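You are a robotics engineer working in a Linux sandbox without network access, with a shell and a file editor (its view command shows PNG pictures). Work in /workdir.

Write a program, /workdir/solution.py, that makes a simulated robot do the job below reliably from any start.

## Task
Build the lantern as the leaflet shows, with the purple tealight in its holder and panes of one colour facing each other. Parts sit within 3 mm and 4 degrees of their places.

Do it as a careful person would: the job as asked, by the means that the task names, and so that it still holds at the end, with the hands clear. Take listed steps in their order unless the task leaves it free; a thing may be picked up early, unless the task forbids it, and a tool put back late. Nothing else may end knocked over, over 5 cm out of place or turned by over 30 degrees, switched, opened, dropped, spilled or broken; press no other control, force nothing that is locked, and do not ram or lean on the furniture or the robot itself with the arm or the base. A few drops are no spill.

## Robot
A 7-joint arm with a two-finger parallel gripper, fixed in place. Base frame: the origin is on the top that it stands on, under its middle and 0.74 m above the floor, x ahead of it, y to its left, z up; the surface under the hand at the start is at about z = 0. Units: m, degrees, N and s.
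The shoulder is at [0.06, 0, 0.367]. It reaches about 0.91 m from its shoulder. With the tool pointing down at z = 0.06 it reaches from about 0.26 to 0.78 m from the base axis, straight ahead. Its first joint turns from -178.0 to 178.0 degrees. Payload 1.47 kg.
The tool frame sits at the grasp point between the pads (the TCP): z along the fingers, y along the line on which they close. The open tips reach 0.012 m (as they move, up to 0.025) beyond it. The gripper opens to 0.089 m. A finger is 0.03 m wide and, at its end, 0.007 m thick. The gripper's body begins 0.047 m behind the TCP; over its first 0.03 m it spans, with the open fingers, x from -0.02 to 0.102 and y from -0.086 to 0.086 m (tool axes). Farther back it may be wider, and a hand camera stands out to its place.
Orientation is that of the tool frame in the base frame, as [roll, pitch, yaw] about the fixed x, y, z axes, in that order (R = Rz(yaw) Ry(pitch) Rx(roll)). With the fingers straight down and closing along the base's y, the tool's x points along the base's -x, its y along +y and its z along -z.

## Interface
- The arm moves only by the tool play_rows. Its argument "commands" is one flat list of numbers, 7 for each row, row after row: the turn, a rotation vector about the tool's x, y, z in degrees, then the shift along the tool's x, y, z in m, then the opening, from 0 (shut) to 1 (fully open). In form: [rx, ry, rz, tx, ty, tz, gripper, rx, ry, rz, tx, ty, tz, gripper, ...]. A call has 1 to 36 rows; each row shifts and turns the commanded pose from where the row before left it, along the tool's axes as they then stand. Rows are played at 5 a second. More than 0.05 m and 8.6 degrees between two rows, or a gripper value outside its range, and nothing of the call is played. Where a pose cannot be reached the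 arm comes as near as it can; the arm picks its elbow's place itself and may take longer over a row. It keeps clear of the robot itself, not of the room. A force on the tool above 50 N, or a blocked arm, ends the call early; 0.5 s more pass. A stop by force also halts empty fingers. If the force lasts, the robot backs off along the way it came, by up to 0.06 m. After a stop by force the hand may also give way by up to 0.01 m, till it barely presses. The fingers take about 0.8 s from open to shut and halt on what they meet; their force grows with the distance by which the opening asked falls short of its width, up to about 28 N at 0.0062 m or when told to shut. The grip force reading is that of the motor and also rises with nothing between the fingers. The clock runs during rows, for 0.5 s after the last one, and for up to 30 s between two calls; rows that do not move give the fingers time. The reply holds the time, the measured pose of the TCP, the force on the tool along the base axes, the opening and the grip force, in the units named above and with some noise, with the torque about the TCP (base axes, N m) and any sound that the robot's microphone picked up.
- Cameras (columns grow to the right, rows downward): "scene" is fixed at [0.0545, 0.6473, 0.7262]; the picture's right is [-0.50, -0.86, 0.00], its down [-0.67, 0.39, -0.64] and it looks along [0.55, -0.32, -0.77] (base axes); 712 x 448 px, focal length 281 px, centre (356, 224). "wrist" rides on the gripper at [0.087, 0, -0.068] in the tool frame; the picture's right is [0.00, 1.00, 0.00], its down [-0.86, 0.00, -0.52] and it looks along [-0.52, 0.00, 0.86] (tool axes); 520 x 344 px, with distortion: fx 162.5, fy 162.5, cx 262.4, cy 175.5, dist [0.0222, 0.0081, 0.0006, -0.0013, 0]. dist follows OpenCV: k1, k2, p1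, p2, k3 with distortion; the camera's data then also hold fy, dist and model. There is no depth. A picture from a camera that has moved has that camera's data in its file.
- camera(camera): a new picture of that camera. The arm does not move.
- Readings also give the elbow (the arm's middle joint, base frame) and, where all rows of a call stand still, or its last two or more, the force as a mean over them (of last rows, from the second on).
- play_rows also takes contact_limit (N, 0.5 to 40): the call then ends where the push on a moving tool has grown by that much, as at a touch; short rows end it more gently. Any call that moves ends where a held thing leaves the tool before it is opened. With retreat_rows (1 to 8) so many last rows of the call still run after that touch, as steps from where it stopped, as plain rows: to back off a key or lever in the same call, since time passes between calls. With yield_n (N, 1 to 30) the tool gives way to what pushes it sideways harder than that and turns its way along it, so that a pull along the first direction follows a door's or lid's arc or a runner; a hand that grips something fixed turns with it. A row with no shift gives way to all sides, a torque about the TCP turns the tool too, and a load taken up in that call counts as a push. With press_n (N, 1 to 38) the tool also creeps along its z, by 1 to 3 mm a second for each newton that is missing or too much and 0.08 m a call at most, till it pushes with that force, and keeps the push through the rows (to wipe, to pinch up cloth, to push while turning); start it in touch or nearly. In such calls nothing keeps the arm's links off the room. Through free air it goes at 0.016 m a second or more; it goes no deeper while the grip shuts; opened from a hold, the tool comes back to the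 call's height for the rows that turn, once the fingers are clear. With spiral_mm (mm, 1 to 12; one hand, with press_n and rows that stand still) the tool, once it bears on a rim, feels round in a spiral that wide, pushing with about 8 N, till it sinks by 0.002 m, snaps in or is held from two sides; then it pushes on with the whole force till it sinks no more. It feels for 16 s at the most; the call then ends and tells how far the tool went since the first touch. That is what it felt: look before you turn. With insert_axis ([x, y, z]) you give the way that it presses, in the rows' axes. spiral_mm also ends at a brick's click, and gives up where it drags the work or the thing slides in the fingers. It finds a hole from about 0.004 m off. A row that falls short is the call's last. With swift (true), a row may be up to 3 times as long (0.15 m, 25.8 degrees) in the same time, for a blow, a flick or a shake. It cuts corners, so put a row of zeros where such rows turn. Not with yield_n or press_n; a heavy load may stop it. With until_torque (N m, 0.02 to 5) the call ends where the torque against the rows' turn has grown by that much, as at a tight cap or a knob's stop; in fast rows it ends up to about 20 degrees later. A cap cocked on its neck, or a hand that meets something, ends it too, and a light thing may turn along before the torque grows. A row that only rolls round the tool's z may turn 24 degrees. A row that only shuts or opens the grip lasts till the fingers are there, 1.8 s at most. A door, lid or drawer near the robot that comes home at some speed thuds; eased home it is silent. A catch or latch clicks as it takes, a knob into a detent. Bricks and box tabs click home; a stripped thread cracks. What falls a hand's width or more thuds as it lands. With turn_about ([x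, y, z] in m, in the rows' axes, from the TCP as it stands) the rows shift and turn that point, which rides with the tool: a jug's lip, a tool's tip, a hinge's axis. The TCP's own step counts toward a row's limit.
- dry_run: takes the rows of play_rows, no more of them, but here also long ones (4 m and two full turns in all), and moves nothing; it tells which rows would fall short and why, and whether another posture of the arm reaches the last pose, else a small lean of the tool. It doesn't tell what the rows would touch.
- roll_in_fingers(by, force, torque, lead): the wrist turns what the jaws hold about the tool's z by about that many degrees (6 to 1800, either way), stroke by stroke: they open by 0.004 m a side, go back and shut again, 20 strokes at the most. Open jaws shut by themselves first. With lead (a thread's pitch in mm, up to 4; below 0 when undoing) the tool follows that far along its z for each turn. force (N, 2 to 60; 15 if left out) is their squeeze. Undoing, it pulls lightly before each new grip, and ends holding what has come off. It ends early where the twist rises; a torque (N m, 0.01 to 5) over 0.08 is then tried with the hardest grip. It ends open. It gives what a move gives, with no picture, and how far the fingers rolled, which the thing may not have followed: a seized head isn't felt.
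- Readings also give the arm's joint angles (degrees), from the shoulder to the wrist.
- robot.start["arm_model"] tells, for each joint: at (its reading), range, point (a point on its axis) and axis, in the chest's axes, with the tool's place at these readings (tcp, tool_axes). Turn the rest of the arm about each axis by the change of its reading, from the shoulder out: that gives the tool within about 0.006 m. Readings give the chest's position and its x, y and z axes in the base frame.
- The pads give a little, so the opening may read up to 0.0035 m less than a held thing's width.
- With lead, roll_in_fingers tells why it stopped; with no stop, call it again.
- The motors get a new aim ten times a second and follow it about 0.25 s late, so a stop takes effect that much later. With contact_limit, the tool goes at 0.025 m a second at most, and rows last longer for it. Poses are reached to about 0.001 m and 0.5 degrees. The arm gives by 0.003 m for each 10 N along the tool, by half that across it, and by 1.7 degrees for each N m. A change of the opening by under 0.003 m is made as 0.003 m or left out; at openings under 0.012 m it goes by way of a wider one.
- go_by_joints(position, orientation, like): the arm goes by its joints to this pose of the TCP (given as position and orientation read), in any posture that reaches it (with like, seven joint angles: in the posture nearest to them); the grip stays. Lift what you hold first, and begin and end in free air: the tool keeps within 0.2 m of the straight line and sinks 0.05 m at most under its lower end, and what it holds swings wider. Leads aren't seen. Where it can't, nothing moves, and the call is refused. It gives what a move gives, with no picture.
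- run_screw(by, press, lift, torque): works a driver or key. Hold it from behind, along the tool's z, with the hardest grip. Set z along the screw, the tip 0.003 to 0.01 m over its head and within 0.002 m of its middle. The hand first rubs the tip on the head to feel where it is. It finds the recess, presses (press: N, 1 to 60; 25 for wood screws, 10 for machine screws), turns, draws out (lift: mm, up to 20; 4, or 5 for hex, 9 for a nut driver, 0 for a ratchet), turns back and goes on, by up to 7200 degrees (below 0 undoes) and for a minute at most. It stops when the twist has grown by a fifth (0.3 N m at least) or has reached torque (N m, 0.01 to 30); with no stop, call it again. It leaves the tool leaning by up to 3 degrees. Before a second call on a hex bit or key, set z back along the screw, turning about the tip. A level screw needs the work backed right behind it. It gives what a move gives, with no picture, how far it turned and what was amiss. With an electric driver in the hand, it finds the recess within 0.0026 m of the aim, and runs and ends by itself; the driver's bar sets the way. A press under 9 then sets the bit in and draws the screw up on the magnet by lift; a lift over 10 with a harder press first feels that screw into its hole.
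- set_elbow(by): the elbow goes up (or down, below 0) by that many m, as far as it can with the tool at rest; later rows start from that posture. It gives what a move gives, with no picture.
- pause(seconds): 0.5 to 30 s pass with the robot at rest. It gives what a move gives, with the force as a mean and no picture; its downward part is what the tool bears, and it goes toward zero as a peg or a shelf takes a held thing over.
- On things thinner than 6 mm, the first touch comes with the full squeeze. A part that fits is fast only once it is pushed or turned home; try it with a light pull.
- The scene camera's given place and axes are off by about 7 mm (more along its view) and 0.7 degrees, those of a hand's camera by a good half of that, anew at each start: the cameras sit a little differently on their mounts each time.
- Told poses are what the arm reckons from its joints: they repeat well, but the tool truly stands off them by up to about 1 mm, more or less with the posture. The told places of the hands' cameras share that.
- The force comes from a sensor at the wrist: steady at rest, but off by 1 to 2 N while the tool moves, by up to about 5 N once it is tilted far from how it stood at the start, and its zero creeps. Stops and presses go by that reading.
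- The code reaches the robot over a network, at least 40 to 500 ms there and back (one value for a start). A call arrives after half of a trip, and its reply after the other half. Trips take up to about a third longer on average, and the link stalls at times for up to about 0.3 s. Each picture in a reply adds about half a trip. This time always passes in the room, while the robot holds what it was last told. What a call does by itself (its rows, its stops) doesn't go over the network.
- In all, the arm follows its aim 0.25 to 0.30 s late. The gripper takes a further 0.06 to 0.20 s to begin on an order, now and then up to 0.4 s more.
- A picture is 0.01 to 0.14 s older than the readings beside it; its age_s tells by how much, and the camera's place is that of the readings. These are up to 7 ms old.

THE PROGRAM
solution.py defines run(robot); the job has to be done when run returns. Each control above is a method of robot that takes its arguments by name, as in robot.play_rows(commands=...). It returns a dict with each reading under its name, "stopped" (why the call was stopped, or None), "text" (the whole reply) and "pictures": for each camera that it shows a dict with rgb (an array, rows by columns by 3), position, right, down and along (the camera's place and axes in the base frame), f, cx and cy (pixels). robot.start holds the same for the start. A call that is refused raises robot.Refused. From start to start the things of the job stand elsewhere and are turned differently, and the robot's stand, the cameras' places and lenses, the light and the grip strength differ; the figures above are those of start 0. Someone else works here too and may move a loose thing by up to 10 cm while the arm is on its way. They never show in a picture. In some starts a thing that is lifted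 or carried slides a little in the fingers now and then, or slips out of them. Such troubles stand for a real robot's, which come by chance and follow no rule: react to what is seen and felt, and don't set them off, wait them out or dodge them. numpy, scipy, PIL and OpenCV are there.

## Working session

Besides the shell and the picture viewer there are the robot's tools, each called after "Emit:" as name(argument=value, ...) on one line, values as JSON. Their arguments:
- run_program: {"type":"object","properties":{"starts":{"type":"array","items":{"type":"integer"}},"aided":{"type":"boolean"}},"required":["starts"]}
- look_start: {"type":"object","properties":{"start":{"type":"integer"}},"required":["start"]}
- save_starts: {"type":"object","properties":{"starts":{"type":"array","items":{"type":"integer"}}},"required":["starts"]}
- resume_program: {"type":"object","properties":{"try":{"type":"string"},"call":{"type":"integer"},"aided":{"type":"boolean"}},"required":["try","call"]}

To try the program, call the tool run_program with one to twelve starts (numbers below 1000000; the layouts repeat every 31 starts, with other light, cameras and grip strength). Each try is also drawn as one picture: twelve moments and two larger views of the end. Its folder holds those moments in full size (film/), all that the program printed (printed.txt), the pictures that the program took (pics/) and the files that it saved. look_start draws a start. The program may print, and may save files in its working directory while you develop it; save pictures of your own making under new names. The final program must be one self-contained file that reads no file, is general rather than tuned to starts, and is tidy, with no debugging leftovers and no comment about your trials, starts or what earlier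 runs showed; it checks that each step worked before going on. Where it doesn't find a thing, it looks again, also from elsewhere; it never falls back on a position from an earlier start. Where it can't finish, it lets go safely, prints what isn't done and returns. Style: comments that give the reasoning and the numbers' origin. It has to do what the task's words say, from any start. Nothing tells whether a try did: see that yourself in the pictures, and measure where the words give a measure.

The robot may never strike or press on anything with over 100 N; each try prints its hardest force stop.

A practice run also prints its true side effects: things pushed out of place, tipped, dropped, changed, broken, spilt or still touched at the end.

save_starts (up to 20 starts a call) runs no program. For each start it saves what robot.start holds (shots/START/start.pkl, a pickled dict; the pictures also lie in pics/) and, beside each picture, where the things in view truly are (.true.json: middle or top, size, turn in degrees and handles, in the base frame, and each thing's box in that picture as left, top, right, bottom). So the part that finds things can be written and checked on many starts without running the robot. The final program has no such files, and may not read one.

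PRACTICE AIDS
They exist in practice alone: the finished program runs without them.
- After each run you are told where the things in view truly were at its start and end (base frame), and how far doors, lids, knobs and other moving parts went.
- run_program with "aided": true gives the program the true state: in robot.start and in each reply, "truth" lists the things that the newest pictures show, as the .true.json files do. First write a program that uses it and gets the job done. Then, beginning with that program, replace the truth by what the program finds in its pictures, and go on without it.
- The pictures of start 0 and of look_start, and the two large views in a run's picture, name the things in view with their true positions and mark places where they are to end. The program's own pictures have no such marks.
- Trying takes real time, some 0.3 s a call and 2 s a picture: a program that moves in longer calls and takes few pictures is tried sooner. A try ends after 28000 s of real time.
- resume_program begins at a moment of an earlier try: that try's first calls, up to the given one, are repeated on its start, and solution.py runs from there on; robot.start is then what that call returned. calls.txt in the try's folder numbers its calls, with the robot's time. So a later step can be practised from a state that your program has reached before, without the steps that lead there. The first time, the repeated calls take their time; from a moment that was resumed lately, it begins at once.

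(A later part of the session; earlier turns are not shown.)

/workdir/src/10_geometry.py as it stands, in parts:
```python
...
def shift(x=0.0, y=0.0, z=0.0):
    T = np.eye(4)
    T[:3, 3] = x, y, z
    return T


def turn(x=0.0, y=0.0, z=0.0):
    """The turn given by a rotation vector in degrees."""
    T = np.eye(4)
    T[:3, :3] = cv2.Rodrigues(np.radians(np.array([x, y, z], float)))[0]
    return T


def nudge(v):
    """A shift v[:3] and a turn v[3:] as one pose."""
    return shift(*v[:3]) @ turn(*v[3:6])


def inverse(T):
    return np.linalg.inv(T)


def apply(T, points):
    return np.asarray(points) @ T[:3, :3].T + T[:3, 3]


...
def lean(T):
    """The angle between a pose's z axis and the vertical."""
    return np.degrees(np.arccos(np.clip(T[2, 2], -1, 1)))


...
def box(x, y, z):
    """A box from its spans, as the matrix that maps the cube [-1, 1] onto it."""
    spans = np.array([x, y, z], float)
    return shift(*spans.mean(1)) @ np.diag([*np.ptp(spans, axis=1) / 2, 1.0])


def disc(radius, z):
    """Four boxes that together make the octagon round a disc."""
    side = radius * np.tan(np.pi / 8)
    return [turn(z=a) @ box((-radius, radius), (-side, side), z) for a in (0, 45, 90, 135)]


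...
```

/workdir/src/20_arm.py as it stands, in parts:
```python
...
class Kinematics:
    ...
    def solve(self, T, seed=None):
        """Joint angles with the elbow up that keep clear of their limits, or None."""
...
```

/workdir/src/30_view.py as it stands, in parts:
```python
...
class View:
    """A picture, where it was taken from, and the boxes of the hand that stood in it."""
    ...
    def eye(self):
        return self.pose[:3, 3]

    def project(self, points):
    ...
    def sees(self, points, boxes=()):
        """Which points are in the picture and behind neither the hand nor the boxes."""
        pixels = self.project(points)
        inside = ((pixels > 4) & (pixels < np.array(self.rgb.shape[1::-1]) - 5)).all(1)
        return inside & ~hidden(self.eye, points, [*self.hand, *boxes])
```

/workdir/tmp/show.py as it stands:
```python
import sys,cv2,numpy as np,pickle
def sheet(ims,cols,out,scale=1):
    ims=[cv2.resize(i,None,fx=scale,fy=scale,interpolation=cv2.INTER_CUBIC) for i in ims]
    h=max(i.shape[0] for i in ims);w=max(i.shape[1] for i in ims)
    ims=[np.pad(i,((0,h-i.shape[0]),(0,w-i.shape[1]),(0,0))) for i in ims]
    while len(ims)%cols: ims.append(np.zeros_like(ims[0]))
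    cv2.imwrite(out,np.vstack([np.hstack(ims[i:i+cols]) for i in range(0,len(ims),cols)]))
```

Emit:
run_program(starts=[0,2,12], aided=true)

```text
start 0: the program ran to its end; ended at 188 s after 72 calls; force stops 0; side effects: none; picture: runs/008_start0/film.png
truly, at the start (base frame, m): lantern base middle [0.494, -0.019, 0.013], turned -144.0 degrees; corner post middle [0.748, 0.201, 0.076], turned 45.0 degrees; orange pane middle [0.366, -0.149, 0.062], turned -54.0 degrees; corner post middle [0.71, 0.162, 0.076], turned 135.0 degrees; green pane middle [0.279, -0.213, 0.062], turned -54.0 degrees; corner post middle [0.672, 0.124, 0.076], turned 45.0 degrees; orange pane middle [0.322, -0.181, 0.062], turned -54.0 degrees; corner post middle [0.634, 0.086, 0.076], turned 135.0 degrees; green pane middle [0.235, -0.245, 0.062], turned -54.0 degrees; candle holder middle [0.654, 0.358, 0.012], turned 133.0 degrees; purple tealight middle [0.559, 0.134, 0.017], turned 140.0 degrees; top frame middle [0.225, -0.098, 0.022], turned -144.0 degrees; chimney cap middle [0.632, 0.271, 0.032], turned 45.0 degrees; lantern leaflet middle [0.639, -0.158, 0.133], turned -139.0 degrees; pane board middle [0.256, -0.14, 0.014], turned -144.0 degrees
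truly, at the end (base frame, m): lantern base middle [0.494, -0.019, 0.013], turned -144.0 degrees; corner post middle [0.748, 0.201, 0.076], turned 45.0 degrees; orange pane middle [0.366, -0.149, 0.062], turned -54.0 degrees; corner post middle [0.71, 0.162, 0.076], turned 135.0 degrees; green pane middle [0.279, -0.213, 0.062], turned -54.0 degrees; corner post middle [0.672, 0.124, 0.076], turned 45.0 degrees; orange pane middle [0.322, -0.181, 0.062], turned -54.0 degrees; corner post middle [0.634, 0.086, 0.076], turned 135.0 degrees; green pane middle [0.235, -0.245, 0.062], turned -54.0 degrees; candle holder middle [0.654, 0.358, 0.012], turned 133.0 degrees; purple tealight middle [0.559, 0.134, 0.017], turned 140.0 degrees; top frame middle [0.225, -0.098, 0.022], turned -144.0 degrees; chimney cap middle [0.632, 0.271, 0.032], turned 45.0 degrees; pane board middle [0.256, -0.14, 0.014], turned -144.0 degrees; red t-shirt middle [0.115, -0.337, 0.027], its own corners (two of the hem, then the upper outer ends) [[0.042, -0.373, 0.005], [0.097, -0.209, 0.006], [0.179, -0.31, 0.005], [0.109, -0.361, 0.005]], the middle of its top edge [0.181, -0.309, 0.006], 19% lying open; plastic tray middle [0.092, -0.332, 0.018], turned -135.0 degrees
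!! None 0.003910242959203409 [-29.3 -17.  -28.2 162.5 -14.5  33.6 130.5]
!! None 0.004230839160261228 [ -5.5 -24.5 -55.  161.4 -33.6  38.2  24.5]
!! None 0.0034770677301427366 [ 13.7 -45.8 -75.2 158.  -57.8  54.8 -78.1]
!! None 0.0033450007730796575 [-12.8 -27.8 -20.9 169.5 -13.   47.8 100. ]
!! None 0.0036405751832771734 [ 22.5 -46.3 -62.  166.8 -45.5  61.6 -54.7]
!! None 0.003085942451660324 [ 20.2 -58.1 -44.7 158.1 -32.6  82.9 -55.6]

start 2: the program ran to its end; ended at 192 s after 73 calls; force stops 0; side effects: none; picture: runs/008_start2/film.png
truly, at the start (base frame, m): lantern base middle [0.275, -0.26, 0.013], turned -114.0 degrees; corner post middle [0.621, -0.387, 0.076], turned 0.0 degrees; orange pane middle [0.104, -0.381, 0.062], turned -95.0 degrees; corner post middle [0.567, -0.387, 0.076], turned 90.0 degrees; green pane middle [-0.004, -0.372, 0.062], turned -95.0 degrees; corner post middle [0.513, -0.387, 0.076], turned 0.0 degrees; orange pane middle [0.05, -0.376, 0.062], turned -95.0 degrees; corner post middle [0.459, -0.387, 0.076], turned 90.0 degrees; green pane middle [-0.057, -0.367, 0.062], turned -95.0 degrees; candle holder middle [0.517, -0.221, 0.016], turned 156.0 degrees; purple tealight middle [0.52, -0.434, 0.014], turned -179.0 degrees; top frame middle [0.033, -0.25, 0.022], turned 175.0 degrees; chimney cap middle [0.664, -0.273, 0.028], turned 72.0 degrees; lantern leaflet middle [0.295, -0.575, 0.133], turned 180.0 degrees; pane board middle [0.028, -0.302, 0.014], turned 175.0 degrees
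truly, at the end (base frame, m): lantern base middle [0.275, -0.26, 0.013], turned -114.0 degrees; corner post middle [0.621, -0.387, 0.076], turned 0.0 degrees; orange pane middle [0.104, -0.381, 0.062], turned -95.0 degrees; corner post middle [0.567, -0.387, 0.076], turned 90.0 degrees; green pane middle [-0.004, -0.372, 0.062], turned -95.0 degrees; corner post middle [0.513, -0.387, 0.076], turned 0.0 degrees; orange pane middle [0.05, -0.376, 0.062], turned -95.0 degrees; corner post middle [0.459, -0.387, 0.076], turned 90.0 degrees; green pane middle [-0.057, -0.367, 0.062], turned -95.0 degrees; candle holder middle [0.517, -0.221, 0.016], turned 156.0 degrees; purple tealight middle [0.52, -0.434, 0.014], turned -179.0 degrees; top frame middle [0.033, -0.25, 0.022], turned 175.0 degrees; chimney cap middle [0.664, -0.273, 0.028], turned 72.0 degrees; pane board middle [0.028, -0.302, 0.014], turned 175.0 degrees; red t-shirt middle [-0.207, -0.32, 0.027], its own corners (two of the hem, then the upper outer ends) [[-0.284, -0.294, 0.005], [-0.13, -0.217, 0.006], [-0.143, -0.345, 0.005], [-0.228, -0.333, 0.005]], the middle of its top edge [-0.14, -0.347, 0.006], 19% lying open; plastic tray middle [-0.22, -0.3, 0.018], turned -180.0 degrees

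start 12: the program ran to its end; ended at 198 s after 73 calls; force stops 0; side effects: none; picture: runs/008_start12/film.png
truly, at the start (base frame, m): lantern base middle [0.477, 0.03, 0.013], turned 57.0 degrees; corner post middle [0.759, 0.21, 0.076], turned 46.0 degrees; orange pane middle [0.362, -0.139, 0.062], turned -55.0 degrees; corner post middle [0.721, 0.171, 0.076], turned 136.0 degrees; green pane middle [0.273, -0.201, 0.062], turned -55.0 degrees; corner post middle [0.684, 0.132, 0.076], turned 46.0 degrees; orange pane middle [0.317, -0.17, 0.062], turned -55.0 degrees; corner post middle [0.646, 0.094, 0.076], turned 136.0 degrees; green pane middle [0.229, -0.231, 0.062], turned -55.0 degrees; candle holder middle [0.555, 0.232, 0.016], turned -155.0 degrees; purple tealight middle [0.776, 0.161, 0.014], turned -138.0 degrees; top frame middle [0.223, -0.084, 0.022], turned -145.0 degrees; chimney cap middle [0.678, 0.261, 0.032], turned -63.0 degrees; lantern leaflet middle [0.634, -0.154, 0.133], turned -136.0 degrees; pane board middle [0.253, -0.127, 0.014], turned -145.0 degrees; post board middle [0.637, 0.216, 0.013], turned -134.0 degrees
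truly, at the end (base frame, m): lantern base middle [0.477, 0.03, 0.013], turned 57.0 degrees; corner post middle [0.759, 0.21, 0.076], turned 46.0 degrees; orange pane middle [0.362, -0.139, 0.062], turned -55.0 degrees; corner post middle [0.721, 0.171, 0.076], turned 136.0 degrees; green pane middle [0.273, -0.201, 0.062], turned -55.0 degrees; corner post middle [0.684, 0.132, 0.076], turned 46.0 degrees; orange pane middle [0.317, -0.17, 0.062], turned -55.0 degrees; corner post middle [0.646, 0.094, 0.076], turned 136.0 degrees; green pane middle [0.229, -0.231, 0.062], turned -55.0 degrees; candle holder middle [0.555, 0.232, 0.016], turned -155.0 degrees; purple tealight middle [0.776, 0.161, 0.014], turned -138.0 degrees; top frame middle [0.223, -0.084, 0.022], turned -145.0 degrees; chimney cap middle [0.678, 0.261, 0.032], turned -63.0 degrees; pane board middle [0.253, -0.127, 0.014], turned -145.0 degrees; red t-shirt middle [0.115, -0.337, 0.027], its own corners (two of the hem, then the upper outer ends) [[0.042, -0.373, 0.005], [0.097, -0.209, 0.006], [0.179, -0.31, 0.005], [0.109, -0.361, 0.005]], the middle of its top edge [0.181, -0.309, 0.006], 19% lying open; plastic tray middle [0.092, -0.332, 0.018], turned -135.0 degrees
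```

Emit:
run_program(starts=[4,5,9,10,15], aided=true)

```text
start 4: the program ran to its end; ended at 209 s after 72 calls; force stops 0; side effects: none; picture: runs/009_start4/film.png
truly, at the start (base frame, m): lantern base middle [0.308, -0.37, 0.013], turned -96.0 degrees; corner post middle [0.621, -0.387, 0.076], turned 0.0 degrees; orange pane middle [0.097, -0.385, 0.062], turned -91.0 degrees; corner post middle [0.567, -0.387, 0.076], turned 90.0 degrees; green pane middle [-0.011, -0.384, 0.062], turned -91.0 degrees; corner post middle [0.513, -0.387, 0.076], turned 0.0 degrees; orange pane middle [0.043, -0.385, 0.062], turned -91.0 degrees; corner post middle [0.459, -0.387, 0.076], turned 90.0 degrees; green pane middle [-0.065, -0.383, 0.062], turned -91.0 degrees; candle holder middle [0.426, -0.191, 0.015], turned 83.0 degrees; purple tealight middle [0.525, -0.325, 0.017], turned -34.0 degrees; top frame middle [0.016, -0.26, 0.022], turned 179.0 degrees; chimney cap middle [0.642, -0.284, 0.032], turned 64.0 degrees; lantern leaflet middle [0.274, -0.562, 0.133], turned -180.0 degrees; pane board middle [0.015, -0.312, 0.014], turned 179.0 degrees
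truly, at the end (base frame, m): lantern base middle [0.308, -0.37, 0.013], turned -96.0 degrees; corner post middle [0.621, -0.387, 0.076], turned 0.0 degrees; orange pane middle [0.097, -0.385, 0.062], turned -91.0 degrees; corner post middle [0.567, -0.387, 0.076], turned 90.0 degrees; green pane middle [-0.011, -0.384, 0.062], turned -91.0 degrees; corner post middle [0.513, -0.387, 0.076], turned 0.0 degrees; orange pane middle [0.043, -0.385, 0.062], turned -91.0 degrees; corner post middle [0.459, -0.387, 0.076], turned 90.0 degrees; green pane middle [-0.065, -0.383, 0.062], turned -91.0 degrees; candle holder middle [0.426, -0.191, 0.015], turned 83.0 degrees; purple tealight middle [0.525, -0.325, 0.017], turned -34.0 degrees; top frame middle [0.016, -0.26, 0.022], turned 179.0 degrees; chimney cap middle [0.642, -0.284, 0.032], turned 64.0 degrees; pane board middle [0.015, -0.312, 0.014], turned 179.0 degrees; red t-shirt middle [-0.207, -0.32, 0.027], its own corners (two of the hem, then the upper outer ends) [[-0.284, -0.294, 0.005], [-0.13, -0.217, 0.006], [-0.143, -0.345, 0.005], [-0.228, -0.333, 0.005]], the middle of its top edge [-0.14, -0.347, 0.006], 19% lying open; plastic tray middle [-0.22, -0.3, 0.018], turned -180.0 degrees
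!! None 0.0033867388443751933 [  2.6  26.8 -85.3 142.5  40.9  42.9  89.5]
!! None 0.003203123475609374 [  21.1   -5.1 -106.4  144.8   -8.9   34.1    6.3]
!! None 0.003817066936798435 [  33.5   -3.2 -118.6  144.7   -4.9   34.  -116.8]
!! None 0.004926459174701453 [  12.8   -8.5 -121.5  141.   -12.2   35.3  128.8]
!! None 0.0045144213361182906 [  10.8   -8.7 -119.5  141.2  -13.2   35.2    9.6]
!! None 0.005046781152378233 [   9.9   -9.3 -118.8  141.   -13.9   35.3 -110.2]
!! None 0.004366921112179602 [  15.8   58.8 -106.6  162.9   64.7   64.9   42.9]
!! None 0.0036262928728937284 [  26.    40.9 -116.6  164.9   50.7   49.3  -37. ]
!! None 0.003956008088970469 [  41.6   29.4 -134.   166.9   33.7   39.5 -114.2]
!! None 0.0043908996800200335 [  43.7   46.  -145.5  158.5   26.9   64.6 -113.7]

start 5: the program ran to its end; ended at 190 s after 73 calls; force stops 0; side effects: none; picture: runs/009_start5/film.png
truly, at the start (base frame, m): lantern base middle [0.272, -0.051, 0.013], turned 63.0 degrees; corner post middle [0.642, 0.095, 0.076], turned 45.0 degrees; orange pane middle [0.246, -0.237, 0.062], turned -42.0 degrees; corner post middle [0.604, 0.057, 0.076], turned 135.0 degrees; green pane middle [0.173, -0.318, 0.062], turned -42.0 degrees; corner post middle [0.566, 0.018, 0.076], turned 45.0 degrees; orange pane middle [0.21, -0.277, 0.062], turned -42.0 degrees; corner post middle [0.528, -0.02, 0.076], turned 135.0 degrees; green pane middle [0.137, -0.358, 0.062], turned -42.0 degrees; candle holder middle [0.426, 0.128, 0.016], turned 173.0 degrees; purple tealight middle [0.535, 0.047, 0.017], turned 40.0 degrees; top frame middle [0.098, -0.216, 0.022], turned -132.0 degrees; chimney cap middle [0.594, 0.174, 0.032], turned -54.0 degrees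; lantern leaflet middle [0.486, -0.311, 0.133], turned -130.0 degrees; post board middle [0.52, 0.103, 0.013], turned -135.0 degrees; pane board middle [0.137, -0.251, 0.014], turned -132.0 degrees
truly, at the end (base frame, m): lantern base middle [0.272, -0.051, 0.013], turned 63.0 degrees; corner post middle [0.642, 0.095, 0.076], turned 45.0 degrees; orange pane middle [0.246, -0.237, 0.062], turned -42.0 degrees; corner post middle [0.604, 0.057, 0.076], turned 135.0 degrees; green pane middle [0.173, -0.318, 0.062], turned -42.0 degrees; corner post middle [0.566, 0.018, 0.076], turned 45.0 degrees; orange pane middle [0.21, -0.277, 0.062], turned -42.0 degrees; corner post middle [0.528, -0.02, 0.076], turned 135.0 degrees; green pane middle [0.137, -0.358, 0.062], turned -42.0 degrees; candle holder middle [0.426, 0.128, 0.016], turned 173.0 degrees; purple tealight middle [0.535, 0.047, 0.017], turned 40.0 degrees; top frame middle [0.098, -0.216, 0.022], turned -132.0 degrees; chimney cap middle [0.594, 0.174, 0.032], turned -54.0 degrees; pane board middle [0.137, -0.251, 0.014], turned -132.0 degrees; red t-shirt middle [0.009, -0.443, 0.027], its own corners (two of the hem, then the upper outer ends) [[-0.064, -0.479, 0.005], [-0.009, -0.316, 0.006], [0.073, -0.416, 0.005], [0.003, -0.467, 0.005]], the middle of its top edge [0.075, -0.415, 0.006], 19% lying open; plastic tray middle [-0.014, -0.438, 0.018], turned -135.0 degrees
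!! None 0.0036041642581880356 [-28.3 -15.7 -26.  161.5 -12.5  33.1 128.5]
!! None 0.003953479480154166 [ -5.4 -21.1 -51.5 160.5 -28.3  36.3  19.9]
!! None 0.004112177038990416 [ 15.8 -40.3 -74.2 157.4 -53.8  50.5 -81.5]
!! None 0.005703507692639708 [-32.8  -2.8 -45.2 148.6  -3.6  33.4 122.4]
!! None 0.005540758070878055 [ -5.1  -6.6 -73.6 148.6 -11.3  33.6   8.1]
!! None 0.0053944415837044865 [  8.8 -35.5 -88.5 145.2 -50.8  48.5 -83.1]
!! None 0.005430469592954162 [-86.5 -35.5   9.8 176.5   8.8  38.9  84.2]
!! None 0.005364699432400667 [-86.4 -35.5   9.4 176.5   9.   38.9  -6.1]
!! None 0.005468089245796949 [-84.9 -35.5   7.4 176.6   6.9  38.7 -94.7]
!! None 0.004178516483155263 [-87.3 -51.9   7.3 166.3   6.4  65.4 -95.9]

start 9: the program ran to its end; ended at 194 s after 73 calls; force stops 0; side effects: none; picture: runs/009_start9/film.png
truly, at the start (base frame, m): lantern base middle [0.342, 0.264, 0.013], turned 148.0 degrees; corner post middle [0.387, 0.621, 0.076], turned 90.0 degrees; orange pane middle [0.389, 0.104, 0.062], turned -8.0 degrees; corner post middle [0.387, 0.567, 0.076], turned -180.0 degrees; green pane middle [0.375, -0.003, 0.062], turned -8.0 degrees; corner post middle [0.387, 0.513, 0.076], turned 90.0 degrees; orange pane middle [0.382, 0.051, 0.062], turned -8.0 degrees; corner post middle [0.387, 0.459, 0.076], turned -180.0 degrees; green pane middle [0.368, -0.056, 0.062], turned -8.0 degrees; candle holder middle [0.173, 0.425, 0.015], turned -34.0 degrees; purple tealight middle [0.291, 0.432, 0.017], turned -51.0 degrees; top frame middle [0.255, 0.038, 0.022], turned -98.0 degrees; chimney cap middle [0.259, 0.519, 0.032], turned -75.0 degrees; lantern leaflet middle [0.572, 0.255, 0.133], turned -92.0 degrees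; pane board middle [0.307, 0.032, 0.014], turned -98.0 degrees
truly, at the end (base frame, m): lantern base middle [0.342, 0.264, 0.013], turned 148.0 degrees; corner post middle [0.387, 0.621, 0.076], turned 90.0 degrees; orange pane middle [0.389, 0.104, 0.062], turned -8.0 degrees; corner post middle [0.387, 0.567, 0.076], turned -180.0 degrees; green pane middle [0.375, -0.003, 0.062], turned -8.0 degrees; corner post middle [0.387, 0.513, 0.076], turned 90.0 degrees; orange pane middle [0.382, 0.051, 0.062], turned -8.0 degrees; corner post middle [0.387, 0.459, 0.076], turned -180.0 degrees; green pane middle [0.368, -0.056, 0.062], turned -8.0 degrees; candle holder middle [0.173, 0.425, 0.015], turned -34.0 degrees; purple tealight middle [0.291, 0.432, 0.017], turned -51.0 degrees; top frame middle [0.255, 0.038, 0.022], turned -98.0 degrees; chimney cap middle [0.259, 0.519, 0.032], turned -75.0 degrees; pane board middle [0.307, 0.032, 0.014], turned -98.0 degrees; red t-shirt middle [0.32, -0.207, 0.027], its own corners (two of the hem, then the upper outer ends) [[0.294, -0.284, 0.005], [0.217, -0.129, 0.006], [0.345, -0.143, 0.005], [0.333, -0.228, 0.005]], the middle of its top edge [0.347, -0.14, 0.006], 19% lying open; plastic tray middle [0.3, -0.22, 0.018], turned -90.0 degrees
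!! None 0.003106444913401819 [-86.3 -55.6  80.4 153.6  65.2  63.7  72.9]
!! None 0.0031400636936215055 [-74.7 -29.   70.2 156.7  42.6  42.4 -31.2]
!! None 0.0036110940170535695 [ -50.   -15.7   43.2  159.    19.5   34.  -134. ]

start 10: the program ran to its end; ended at 176 s after 70 calls; force stops 0; side effects: none; picture: runs/009_start10/film.png
truly, at the start (base frame, m): lantern base middle [0.501, 0.051, 0.013], turned -122.0 degrees; corner post middle [0.783, 0.236, 0.076], turned 45.0 degrees; orange pane middle [0.385, -0.1, 0.062], turned -48.0 degrees; corner post middle [0.745, 0.198, 0.076], turned 135.0 degrees; green pane middle [0.305, -0.172, 0.062], turned -48.0 degrees; corner post middle [0.707, 0.16, 0.076], turned 45.0 degrees; orange pane middle [0.345, -0.136, 0.062], turned -48.0 degrees; corner post middle [0.669, 0.122, 0.076], turned 135.0 degrees; green pane middle [0.265, -0.209, 0.062], turned -48.0 degrees; candle holder middle [0.486, 0.244, 0.012], turned -141.0 degrees; purple tealight middle [0.579, 0.163, 0.015], turned 153.0 degrees; top frame middle [0.24, -0.064, 0.022], turned -138.0 degrees; chimney cap middle [0.691, 0.317, 0.032], turned 174.0 degrees; lantern leaflet middle [0.628, -0.146, 0.133], turned -132.0 degrees; pane board middle [0.275, -0.102, 0.014], turned -138.0 degrees; red t-shirt middle [0.15, -0.302, 0.027], its own corners (two of the hem, then the upper outer ends) [[0.078, -0.338, 0.005], [0.132, -0.174, 0.006], [0.214, -0.274, 0.005], [0.145, -0.326, 0.005]], the middle of its top edge [0.217, -0.274, 0.006], 19% lying open
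truly, at the end (base frame, m): lantern base middle [0.501, 0.051, 0.013], turned -122.0 degrees; corner post middle [0.783, 0.236, 0.076], turned 45.0 degrees; orange pane middle [0.385, -0.1, 0.062], turned -48.0 degrees; corner post middle [0.745, 0.198, 0.076], turned 135.0 degrees; green pane middle [0.305, -0.172, 0.062], turned -48.0 degrees; corner post middle [0.707, 0.16, 0.076], turned 45.0 degrees; orange pane middle [0.345, -0.136, 0.062], turned -48.0 degrees; corner post middle [0.669, 0.122, 0.076], turned 135.0 degrees; green pane middle [0.265, -0.209, 0.062], turned -48.0 degrees; candle holder middle [0.486, 0.244, 0.012], turned -141.0 degrees; purple tealight middle [0.579, 0.163, 0.015], turned 153.0 degrees; top frame middle [0.24, -0.064, 0.022], turned -138.0 degrees; chimney cap middle [0.691, 0.317, 0.032], turned 174.0 degrees; pane board middle [0.275, -0.102, 0.014], turned -138.0 degrees; red t-shirt middle [0.15, -0.302, 0.027], its own corners (two of the hem, then the upper outer ends) [[0.078, -0.338, 0.005], [0.132, -0.174, 0.006], [0.214, -0.274, 0.005], [0.145, -0.326, 0.005]], the middle of its top edge [0.217, -0.274, 0.006], 19% lying open; plastic tray middle [0.127, -0.297, 0.018], turned -135.0 degrees
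!! out of reach 0.021214943143992675 [ 20.5  74.6 -14.8  21.8  15.9  77.5  88.1]
!! out of reach 0.021009378295039276 [ 20.   74.2 -13.5  22.5  15.5  77.6  81.1]

start 15: the program ran to its end; ended at 199 s after 72 calls; force stops 0; side effects: none; picture: runs/009_start15/film.png
truly, at the start (base frame, m): lantern base middle [0.326, 0.289, 0.013], turned -153.0 degrees; corner post middle [0.395, 0.618, 0.076], turned 82.0 degrees; orange pane middle [0.367, 0.106, 0.062], turned -1.0 degrees; corner post middle [0.387, 0.564, 0.076], turned 172.0 degrees; green pane middle [0.366, -0.002, 0.062], turned -1.0 degrees; corner post middle [0.38, 0.511, 0.076], turned 82.0 degrees; orange pane middle [0.366, 0.052, 0.062], turned -1.0 degrees; corner post middle [0.373, 0.457, 0.076], turned 172.0 degrees; green pane middle [0.365, -0.056, 0.062], turned -1.0 degrees; candle holder middle [0.342, 0.591, 0.016], turned 159.0 degrees; purple tealight middle [0.25, 0.556, 0.017], turned -58.0 degrees; top frame middle [0.242, 0.025, 0.022], turned -91.0 degrees; chimney cap middle [0.227, 0.658, 0.032], turned -124.0 degrees; lantern leaflet middle [0.574, 0.254, 0.133], turned -92.0 degrees; post board middle [0.293, 0.55, 0.013], turned -98.0 degrees; pane board middle [0.294, 0.024, 0.014], turned -91.0 degrees
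truly, at the end (base frame, m): lantern base middle [0.326, 0.289, 0.013], turned -153.0 degrees; corner post middle [0.395, 0.618, 0.076], turned 82.0 degrees; orange pane middle [0.367, 0.106, 0.062], turned -1.0 degrees; corner post middle [0.387, 0.564, 0.076], turned 172.0 degrees; green pane middle [0.366, -0.002, 0.062], turned -1.0 degrees; corner post middle [0.38, 0.511, 0.076], turned 82.0 degrees; orange pane middle [0.366, 0.052, 0.062], turned -1.0 degrees; corner post middle [0.373, 0.457, 0.076], turned 172.0 degrees; green pane middle [0.365, -0.056, 0.062], turned -1.0 degrees; candle holder middle [0.342, 0.591, 0.016], turned 159.0 degrees; purple tealight middle [0.25, 0.556, 0.017], turned -58.0 degrees; top frame middle [0.242, 0.025, 0.022], turned -91.0 degrees; chimney cap middle [0.227, 0.658, 0.032], turned -124.0 degrees; pane board middle [0.294, 0.024, 0.014], turned -91.0 degrees; red t-shirt middle [0.32, -0.207, 0.027], its own corners (two of the hem, then the upper outer ends) [[0.294, -0.284, 0.005], [0.217, -0.129, 0.006], [0.345, -0.143, 0.005], [0.333, -0.228, 0.005]], the middle of its top edge [0.347, -0.14, 0.006], 19% lying open; plastic tray middle [0.3, -0.22, 0.018], turned -90.0 degrees
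!! None 0.0036551333764994064 [-18.8 -11.9  39.8 156.7  14.1  33.4 109.2]
!! None 0.0034727510708370797 [  1.5  -9.9  18.3 157.1   5.8  32.4  -4.7]
!! None 0.004124318125460247 [  19.4   -9.5   -0.6  157.2   -0.3   32.2 -120.3]
!! None 0.005039841267341666 [-34.3 -13.3  26.1 159.7  11.   32.7 111.6]
!! None 0.005017967716117757 [-14.2 -12.    4.3 159.6   1.8  32.4  -1.5]
!! None 0.004830113870293355 [   3.   -12.4  -14.2  159.7   -5.3   32.5 -116.3]
!! None 0.004191248859849028 [-20.7 -30.7  33.8 169.5  21.8  49.2  73.4]
!! None 0.004354457370647826 [ -1.8 -27.   11.2 170.    6.8  46.9  -5.5]
!! None 0.004147930694760982 [ 15.4 -27.2  -9.3 170.2  -5.9  46.8 -86.4]
!! None 0.003958360308655358 [ 15.6 -42.2  -7.4 160.5  -4.9  71.5 -85.8]
```

```bash
cd /workdir; cat > tmp/data.py <<'E'
import sys;sys.path.insert(0,'/workdir/tmp')
import pickle,glob,os
def load_src(*names):
    g={}
    fs=sorted(glob.glob('/workdir/src/*.py'))
    for f in fs: exec(compile(open(f).read(),f,'exec'),g)
    return g
globals().update(load_src())
from show import sheet
np.set_printoptions(precision=2,suppress=True,linewidth=170)
def tool_of(r):
    T=shift(*r['position']);T[:3,:3]=Rotation.from_euler('xyz',r['orientation'],degrees=True).as_matrix();return T
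def dataset(d):
    L=pickle.load(open(d+'/log.pkl','rb'));tags=dict((i,t) for t,i in L[-1][1]);truth=L[-1][2]
    err=np.zeros(6);V={}
    for i,(n,kw,r) in enumerate(L[:-1]):
        if 'position' in r: last=r
        if i in tags: V.setdefault(tags[i],[]).append(View(r['pictures']['wrist'],tool_of(last),last['finger_gap'],err))
    return V,truth,err,L
DS=sorted(glob.glob('/workdir/runs/008_*')+glob.glob('/workdir/runs/009_*'),key=lambda s:int(s.split('start')[1]))
def bgr(v): return v.rgb[:,:,::-1].astype(np.uint8).copy()
E
python3 - <<'E'
import sys;sys.path.insert(0,'tmp')
from data import *
V,truth,err,L=dataset(DS[0])
aim=tool_of(L[0][2])
for n,kw,r in L[1:-1]:
    if n=='play_rows':
        for row in np.reshape(kw['commands'],(-1,7)): aim=aim@shift(*row[3:6])@turn(*row[:3])
        print((tool_of(r)-aim)[:3,3]*1000,end=' ')
    if n=='go_by_joints': aim=tool_of(r)
ims=[]
for d in DS[:2]+DS[4:5]:
    V,truth,err,L=dataset(d);ims+=[bgr(v) for v in V['survey']]
V,truth,err,L=dataset(DS[0])
ims+=[bgr(v) for v in V['pane'][:3]]
sheet(ims,3,'tmp/a.png')
E
```

```text
[-0.1  0.4  0.6] [ 0.7  -0.49 -0.2 ] [-0.6  0.7 -0.4] [ 0.35 -0.15 -0.58] [-0.42  0.12  0.77] [-0.82  0.12  0.57] [-0.72 -0.18  0.67] [-0.92  0.42  0.97] [-0.37  0.49  0.57] [-0.36  0.41 -0.85] [-0.46 -0.09 -0.65] [-0.46 -0.09 -0.35] [-0.53 -0.59 -0.01] [-0.87 -0.55  0.59] [-0.47 -0.35  0.49] [-0.17  0.05  0.29] [-0.21 -1.13 -0.85] [-0.01 -0.03 -0.45] [ 0.09 -0.13 -0.85] [-0.75 -0.06  0.21] [-0.88 -0.72  0.71] [-1.08 -0.42  0.41] [-0.88 -0.12 -0.19] [-0.88 -0.52 -0.9 ] [-0.28 -1.02 -0.4 ] [-0.38 -0.72 -0.5 ] [-2.28  0.83  0.95] [-1.69  0.58  0.99] [-2.59  0.38  1.19] [-1.89  0.78  1.29] [-2.3   1.76  1.28] [-2.83  1.65  1.31] [-3.23  1.85  2.01] [-2.63  1.35  1.81] [-2.56  1.59  1.83] [-2.06  1.39  1.73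] [-2.56  1.99  1.53] [-1.88  1.99  1.53] 
```

View /workdir/tmp/a.png

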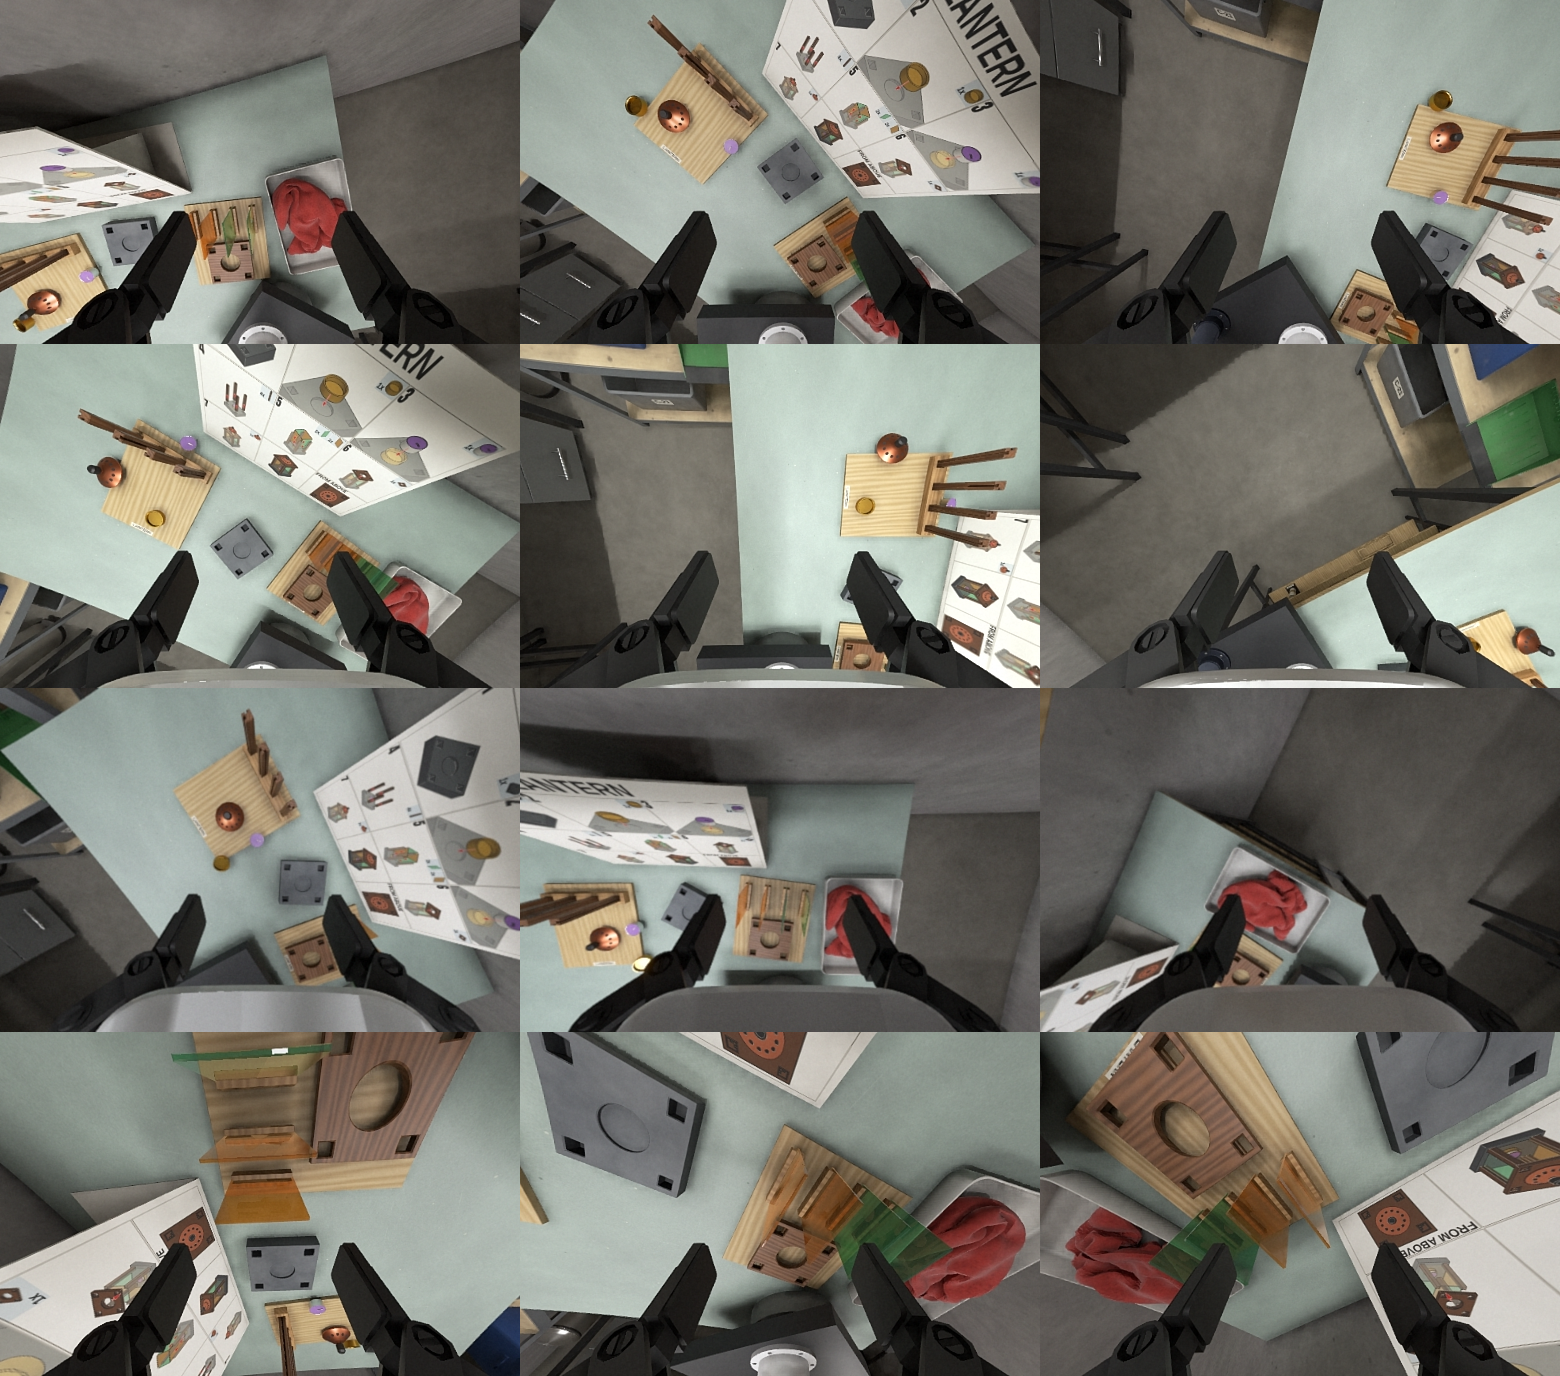

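```bash
cd /workdir; cat >> src/30_view.py <<'E'
def box_edges(body, eye, spacing, keep=0.9):
    """Points on the edges of a box that show from `eye`: rows of [point, tangent, outward].

    `outward` points off the box along its outline, and is zero on a crease between two faces.
    """
    local = apply(inverse(body), eye)
    half = np.linalg.norm(body[:3, :3], axis=0)
    axes = body[:3, :3] / half
    rows = []
    for along in range(3):
        i, j = (along + 1) % 3, (along + 2) % 3
        count = int(2 * keep * half[along] / spacing)
        for si, sj in itertools.product((-1, 1), repeat=2):
            front_i, front_j = si * local[i] > 1, sj * local[j] > 1
            if count == 0 or not (front_i or front_j):
                continue
            points = np.zeros((count + 1, 3))
            points[:, along], points[:, i], points[:, j] = np.linspace(-keep, keep, count + 1), si, sj
            outward = sj * axes[:, j] * (not front_j) + si * axes[:, i] * (not front_i)
            rows.append(np.c_[apply(body, points), np.tile([*axes[:, along], *outward], (count + 1, 1))])
    return np.vstack(rows)


def ring_edges(radius, z, eye=None, side=0, count=36, outward=1.0):
    """Points on a circle, all of it or its half toward (side 1) or away from (side -1) `eye`."""
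    angle = np.linspace(0, 2 * np.pi, count, endpoint=False)
    radial = np.c_[np.cos(angle), np.sin(angle), 0 * angle]
    rows = np.c_[radius * radial + (0, 0, z), np.cross((0, 0, 1), radial), outward * radial]
    return rows[side * (radial @ eye - radius) > 0.02] if side else rows


def find_edges(view, T, rows, tone, reach):
    """Looks across each model edge, `reach` pixels either way, for the edge in the picture.

    Returns the pixels found, the directions looked along, and a weight (0 where none is).
    `tone` is a mix of red, green and blue that is higher on the part than beside it.
    """
    world = apply(T, rows[:, :3])
    pixels = view.project(world)
    along, outward = (view.project(world + 1e-4 * rows[:, k:k + 3] @ T[:3, :3].T) - pixels
                      for k in (3, 6))
    normal = along[:, ::-1] * (1, -1) / (np.linalg.norm(along, axis=1, keepdims=True) + 1e-12)
    normal *= np.where((normal * outward).sum(1) < 0, -1, 1)[:, None]
    offsets = np.arange(-reach - 0.75, reach + 0.8, 0.25)
    grid = (pixels[:, None] + offsets[:, None] * normal[:, None]).astype(np.float32)
    profile = cv2.remap(view.rgb, grid[..., 0], grid[..., 1], cv2.INTER_CUBIC)
    drop, offsets = profile[:, :-4] - profile[:, 4:], offsets[2:-2]
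    strength = np.linalg.norm(drop, axis=2)
    if tone is not None:
        outline = rows[:, 6:].any(1)
        strength[outline] = drop[outline] @ tone / np.linalg.norm(tone)
    before, middle, after = strength[:, :-2], strength[:, 1:-1], strength[:, 2:]
    # Grain gives steps of about 3 grey levels a pixel; a real edge has 5 or more.
    peaks = np.where((middle >= before) & (middle > after) & (middle > 5), middle, 0)
    best = np.argmax(np.sqrt(peaks) * np.exp(-0.5 * (offsets[1:-1] / reach) ** 2), 1)
    a, b, c, peak = (v[np.arange(len(rows)), best] for v in (before, middle, after, peaks))
    offset = offsets[1:-1][best] + 0.125 * np.clip((a - c) / np.minimum(a - 2 * b + c, -1e-6), -1, 1)
    return pixels + offset[:, None] * normal, normal, np.minimum(peak / 15, 1)


def solve_robustly(residuals, x, spread, scale):
    """A few Gauss-Newton steps with Cauchy weights, and a pull toward x = 0 by `spread`."""
    for _ in range(3):
        errors, weights = residuals(x)
        J = np.column_stack([(residuals(x + d)[0] - errors) * 100 for d in np.diag(spread) / 100])
        weights = weights / (1 + (errors / scale) ** 2)
        H = J.T @ (J * weights[:, None]) + np.eye(len(x))
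        x = x - spread * np.linalg.solve(H, J.T @ (weights * errors) + x / spread)
    return x


def fit(kind, guess, views, spread, others=(), reaches=(5, 3, 2, 1.5), mount_spread=None):
    """Fits a part's pose to its edges in the views; returns it and the share of edges found.

    `spread` tells how far the guess may be off along and about the part's own axes (m and
    degrees), `others` are boxes that may hide it. With `mount_spread`, the error of the
    camera's told place is fitted too, and kept.
    """
    spread = np.r_[spread, mount_spread] if mount_spread else np.array(spread, float)
    mount_error = views[0].mount_error
    x = np.r_[np.zeros(6), mount_error][:len(spread)]

    def placed(x):
        if mount_spread:
            mount_error[:] = x[6:]
        return guess @ shift(z=kind.middle) @ nudge(x) @ shift(z=-kind.middle)

    def residuals(x):
        T = placed(x)
        errors = [((view.project(apply(T, points)) - pixels) * normal).sum(1)
                  for view, points, pixels, normal, _ in found]
        return np.concatenate(errors), np.concatenate([f[4] for f in found])

    for reach in reaches:
        T, found = placed(x), []
        for view in views:
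            rows = kind.edges(apply(inverse(T), view.eye))
            rows = rows[view.sees(apply(T, rows[:, :3]), others)]
            if len(rows):
                found.append((view, rows[:, :3], *find_edges(view, T, rows, kind.tone, reach)))
        if sum(len(f[1]) for f in found) < 12:
            return guess, 0.0
        x = solve_robustly(residuals, x, spread, reach / 4)
    errors, weights = residuals(x)
    return placed(x), float(np.mean((np.abs(errors) < 0.7) & (weights > 0)))


E
cat > src/40_parts.py <<'E'
# --------------------------------------------------------------------------
# The kit. Sizes were measured in close-ups; each part's origin is the middle of its underside.
# --------------------------------------------------------------------------

DARK = np.array([-1.0, -1.0, -1.0])
CORNER = 0.046          # the posts stand this far from the lantern's middle, both ways


class Kind:
    tone = None

    @property
    def middle(self):
        return self.height / 2


class Base(Kind):
    name, height, tone = "base", 0.026, DARK
    boxes = [box((-0.063, 0.063), (-0.063, 0.063), (0, 0.026))]

    def edges(self, eye):
        return box_edges(self.boxes[0], eye, 0.006)


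class Holder(Kind):
    name, height, radius = "holder", 0.014, 0.023
    boxes = disc(radius, (0, height))

    def edges(self, eye):
        return np.vstack([ring_edges(self.radius, self.height), ring_edges(self.radius, 0, eye, 1)])


class Tealight(Kind):
    name, height, radius, tone = "tealight", 0.015, 0.019, np.array([0.3, -1.0, 0.7])
    boxes = disc(radius, (0, height))

    def edges(self, eye):
        return ring_edges(0.0185, self.height)


class Post(Kind):
    name, height, tone = "post", 0.13, DARK
    boxes = [box((-0.008, 0.008), (-0.008, 0.008), (0, 0.13))]

    def edges(self, eye):
        return box_edges(self.boxes[0], eye, 0.003)


class Pane(Kind):
    height = 0.105
    boxes = [box((-0.042, 0.042), (-0.0015, 0.0015), (0, 0.105))]

    def __init__(self, colour, tone):
        self.name, self.tone = colour + " pane", np.array(tone)

    def edges(self, eye):
        rows = box_edges(self.boxes[0], eye, 0.004)
        return rows[rows[:, 6:].any(1)]


class Frame(Kind):
    name, height, tone = "top frame", 0.011, DARK
    boxes = [box((-0.062, 0.062), (-0.062, 0.062), (0, 0.011))]

    def edges(self, eye):
        return np.vstack([box_edges(self.boxes[0], eye, 0.006), ring_edges(0.028, 0.011, outward=0)])


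class Cap(Kind):
    name, height = "cap", 0.045
    boxes = disc(0.038, (0, 0.024)) + disc(0.009, (0.024, 0.045))

    def edges(self, eye):
        return np.vstack([ring_edges(0.038, 0.008), ring_edges(0.009, 0.045, count=16)])


BASE, HOLDER, TEALIGHT, POST, FRAME, CAP = Base(), Holder(), Tealight(), Post(), Frame(), Cap()
ORANGE, GREEN = Pane("orange", (1.0, 0.0, -1.0)), Pane("green", (-1.0, 1.0, 0.0))


E
cat >> tmp/data.py <<'E'
KIND={'lantern base':BASE,'candle holder':HOLDER,'purple tealight':TEALIGHT,'corner post':POST,'top frame':FRAME,'chimney cap':CAP,'orange pane':ORANGE,'green pane':GREEN}
def tpose(t):
    k=KIND[t['name']];return shift(*t['centre'])@turn(z=t['yaw'])@shift(z=-k.height/2)
def tboxes(truth,skip=None): return [tpose(t)@b for t in truth if t['name'] in KIND and t is not skip and 'pane' not in t['name'] for b in KIND[t['name']].boxes]
def calib(V,truth):
    t=[t for t in truth if t['name']=='lantern base'][0]
    return fit(BASE,tpose(t),V['base'],[.01,.01,.0002,.05,.05,5],tboxes(truth,t),(10,6,4,3,2,1.5,1.5),[.004]*3+[.4]*3)
def crop(v,k,T,half=40,z=4,draw=True,others=()):
    c=v.project(apply(T,[0,0,k.height/2]));M=np.array([[z,0,z*(half-c[0])],[0,z,z*(half-c[1])]],float)
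    im=cv2.warpAffine(bgr(v),M,(int(2*half*z),)*2,flags=cv2.INTER_CUBIC)
    if draw:
        rows=k.edges(apply(inverse(T),v.eye));rows=rows[v.sees(apply(T,rows[:,:3]),others)]
        for p in v.project(apply(T,rows[:,:3])): cv2.circle(im,tuple(np.round((M@[*p,1])*16).astype(int)),16,(255,255,0),-1,cv2.LINE_AA,4)
    return im
E
cat > tmp/f1.py <<'E'
from data import *
import time
ims=[]
for d in DS:
    V,truth,err,L=dataset(d);t0=time.time()
    T,q=calib(V,truth);t=[t for t in truth if t['name']=='lantern base'][0]
    v=V['base'][0];mt=inverse(v.tool)@v.told
    print(d[-8:],'mount',mt[:3,3]*1000,round(lean(mt),1),v.focal,'err',err[:3]*1000,err[3:],'base',(T-tpose(t))[:3,3]*1000,round(q,2),round(time.time()-t0,2))
    per=[(fit(BASE,T,[v],[.01,.01,.0002,.05,.05,5],tboxes(truth,t))[0]-T)[:2,3]*1000 for v in V['base']];print('   per view',*per)
    for tag,name in (('holder','candle holder'),('tealight','purple tealight'),('cap','chimney cap'),('frame','top frame')):
        t=[t for t in truth if t['name']==name][0];k=KIND[name]
        P,q=fit(k,tpose(t),V[tag],[.005,.005,.005,20,20,5],tboxes(truth,t),(5,4,3,3,2,1.5))
        print('   ',tag,(apply(P,[0,0,k.height/2])-t['centre'])*1000,round(lean(P),1),t['tilt'],round(q,2))
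        if d in DS[:3] and tag!='frame': ims+=[crop(v,k,P,32 if tag=='cap' else 22,200/(64 if tag=='cap' else 44)) for v in V[tag]]
sheet(ims,9,'tmp/a.png')
E
python3 tmp/f1.py
```

```text
8_start0 mount [ 86.85  -0.23 -67.2 ] 31.2 [162.5 162.5] err [-0.43  0.28  8.18] [-0.28  0.05  0.03] base [-0.3   0.47  0.02] 0.93 0.14
   per view [ 0.   -0.04] [-0.06  0.23] [ 0.09 -0.23] [-0.11  0.05] [ 0.44 -0.37]
    holder [-1.17  0.35 -1.63] 13.7 14 0.7
    tealight [ 0.26 -0.52  0.02] 0.7 0 1.0
    cap [-1.01 -0.08  1.07] 1.5 0 0.86
    frame [0.39 0.09 0.25] 0.4 0 0.8
8_start2 mount [ 86.83  -0.38 -66.95] 31.2 [162.5 162.5] err [0.62 1.55 2.97] [-0.32 -0.07 -0.03] base [-0.08 -0.11  0.  ] 0.99 0.14
   per view [-0.11 -0.13] [-0.05  0.18] [ 0.09 -0.1 ] [-0.01 -0.03] [ 0.28 -0.13]
    holder [ 0.42  0.18 -2.98] 9.3 0 0.74
    tealight [ 0.17  0.61 -1.43] 22.4 20 0.99
    cap [0.45 0.25 1.22] 15.0 15 0.83
    frame [-0.23 -0.07 -0.22] 0.6 0 0.89
9_start4 mount [ 86.7   -0.02 -67.15] 31.2 [162.5 162.5] err [-0.85 -0.18 10.52] [0.07 0.05 0.05] base [-0.13 -0.06  0.02] 0.92 0.13
   per view [-0.01 -0.08] [-0.06  0.14] [-0.01 -0.16] [-0.08  0.08] [ 0.18 -0.46]
    holder [-0.2  -0.61 -5.18] 4.5 22 0.62
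    tealight [ 0.07 -0.11 -1.19] 1.0 0 1.0
    cap [-0.13  0.37  0.22] 1.4 0 0.86
    frame [ 0.04 -0.37  0.06] 0.6 0 0.87
9_start5 mount [ 86.5   -0.28 -67.07] 31.2 [162.5 162.5] err [ 0.77 -2.32  6.3 ] [-0.13  0.38  0.22] base [-0.48  0.14  0.02] 0.93 0.13
   per view [ 0.19 -0.31] [-0.1   0.12] [ 0.09 -0.2 ] [0.11 0.45] [0.09 0.27]
    holder [ 1.39 -0.17 -2.59] 6.5 0 0.71
    tealight [-0.56  0.36 -0.51] 1.5 0 0.98
    cap [-0.23  0.26  0.32] 0.6 0 0.85
    frame [ 0.7   0.99 -0.37] 0.3 0 0.75
9_start9 mount [ 86.65  -0.07 -67.4 ] 31.2 [162.5 162.5] err [-0.03  0.84 -9.09] [-0.   -0.23 -0.14] base [-0.08  0.09 -0.02] 0.92 0.18
   per view [ 0.11 -0.05] [-0.07  0.03] [ 0.03 -0.04] [-0.05  0.  ] [ 0.08 -0.08]
    holder [ 0.89  0.65 -4.17] 8.2 21 0.66
    tealight [-0.31  0.17 -0.24] 0.9 0 0.99
    cap [-0.63 -0.32  0.44] 1.5 0 0.85
    frame [-0.14  0.5  -0.25] 0.4 0 0.79
_start10 mount [ 86.7    0.07 -67.65] 31.1 [162.5 162.5] err [3.45 0.96 4.72] [-0.14  0.29  0.13] base [-0.6  -0.09  0.01] 0.96 0.16
   per view [-0.08 -0.01] [0.08 0.16] [ 0.02 -0.16] [0.01 0.05] [0.17 0.17]
    holder [-0.11 -0.89 -4.39] 9.3 15 0.65
    tealight [-0.19 -0.14 -0.87] 26.3 24 0.96
    cap [-0.77  0.52  0.14] 1.3 0 0.87
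    frame [-0.07  0.6  -0.31] 0.4 0 0.79
_start12 mount [ 86.86  -0.37 -66.95] 31.1 [162.5 162.5] err [-1.22 -1.56 -2.21] [-0.11  0.23  0.17] base [-0.42  0.3  -0.  ] 1.0 0.13
   per view [-0.06  0.01] [-0.06 -0.05] [-0.    0.03] [ 0.07 -0.07] [0.11 0.21]
    holder [ 1.16 -0.39 -3.02] 6.9 0 0.66
    tealight [-0.04  0.63 -0.03] 23.2 21 0.98
    cap [-0.92  0.26  0.08] 1.5 0 0.88
    frame [-0.02 -0.28 -0.47] 0.3 0 0.85
_start15 mount [ 86.62  -0.47 -67.3 ] 31.1 [162.5 162.5] err [1.52 2.56 1.32] [-0.44  0.22  0.09] base [-0.38  0.34 -0.  ] 0.92 0.13
   per view [0.08 0.05] [-0.08  0.04] [0.19 0.08] [-0.04 -0.05] [0.04 0.04]
    holder [ 0.42  0.48 -3.28] 4.4 0 0.71
    tealight [-0.3   0.03 -0.55] 2.1 0 0.99
    cap [-1.42 -0.12 -0.35] 2.1 0 0.81
    frame [ 0.02 -0.23 -0.46] 0.5 0 0.76
```

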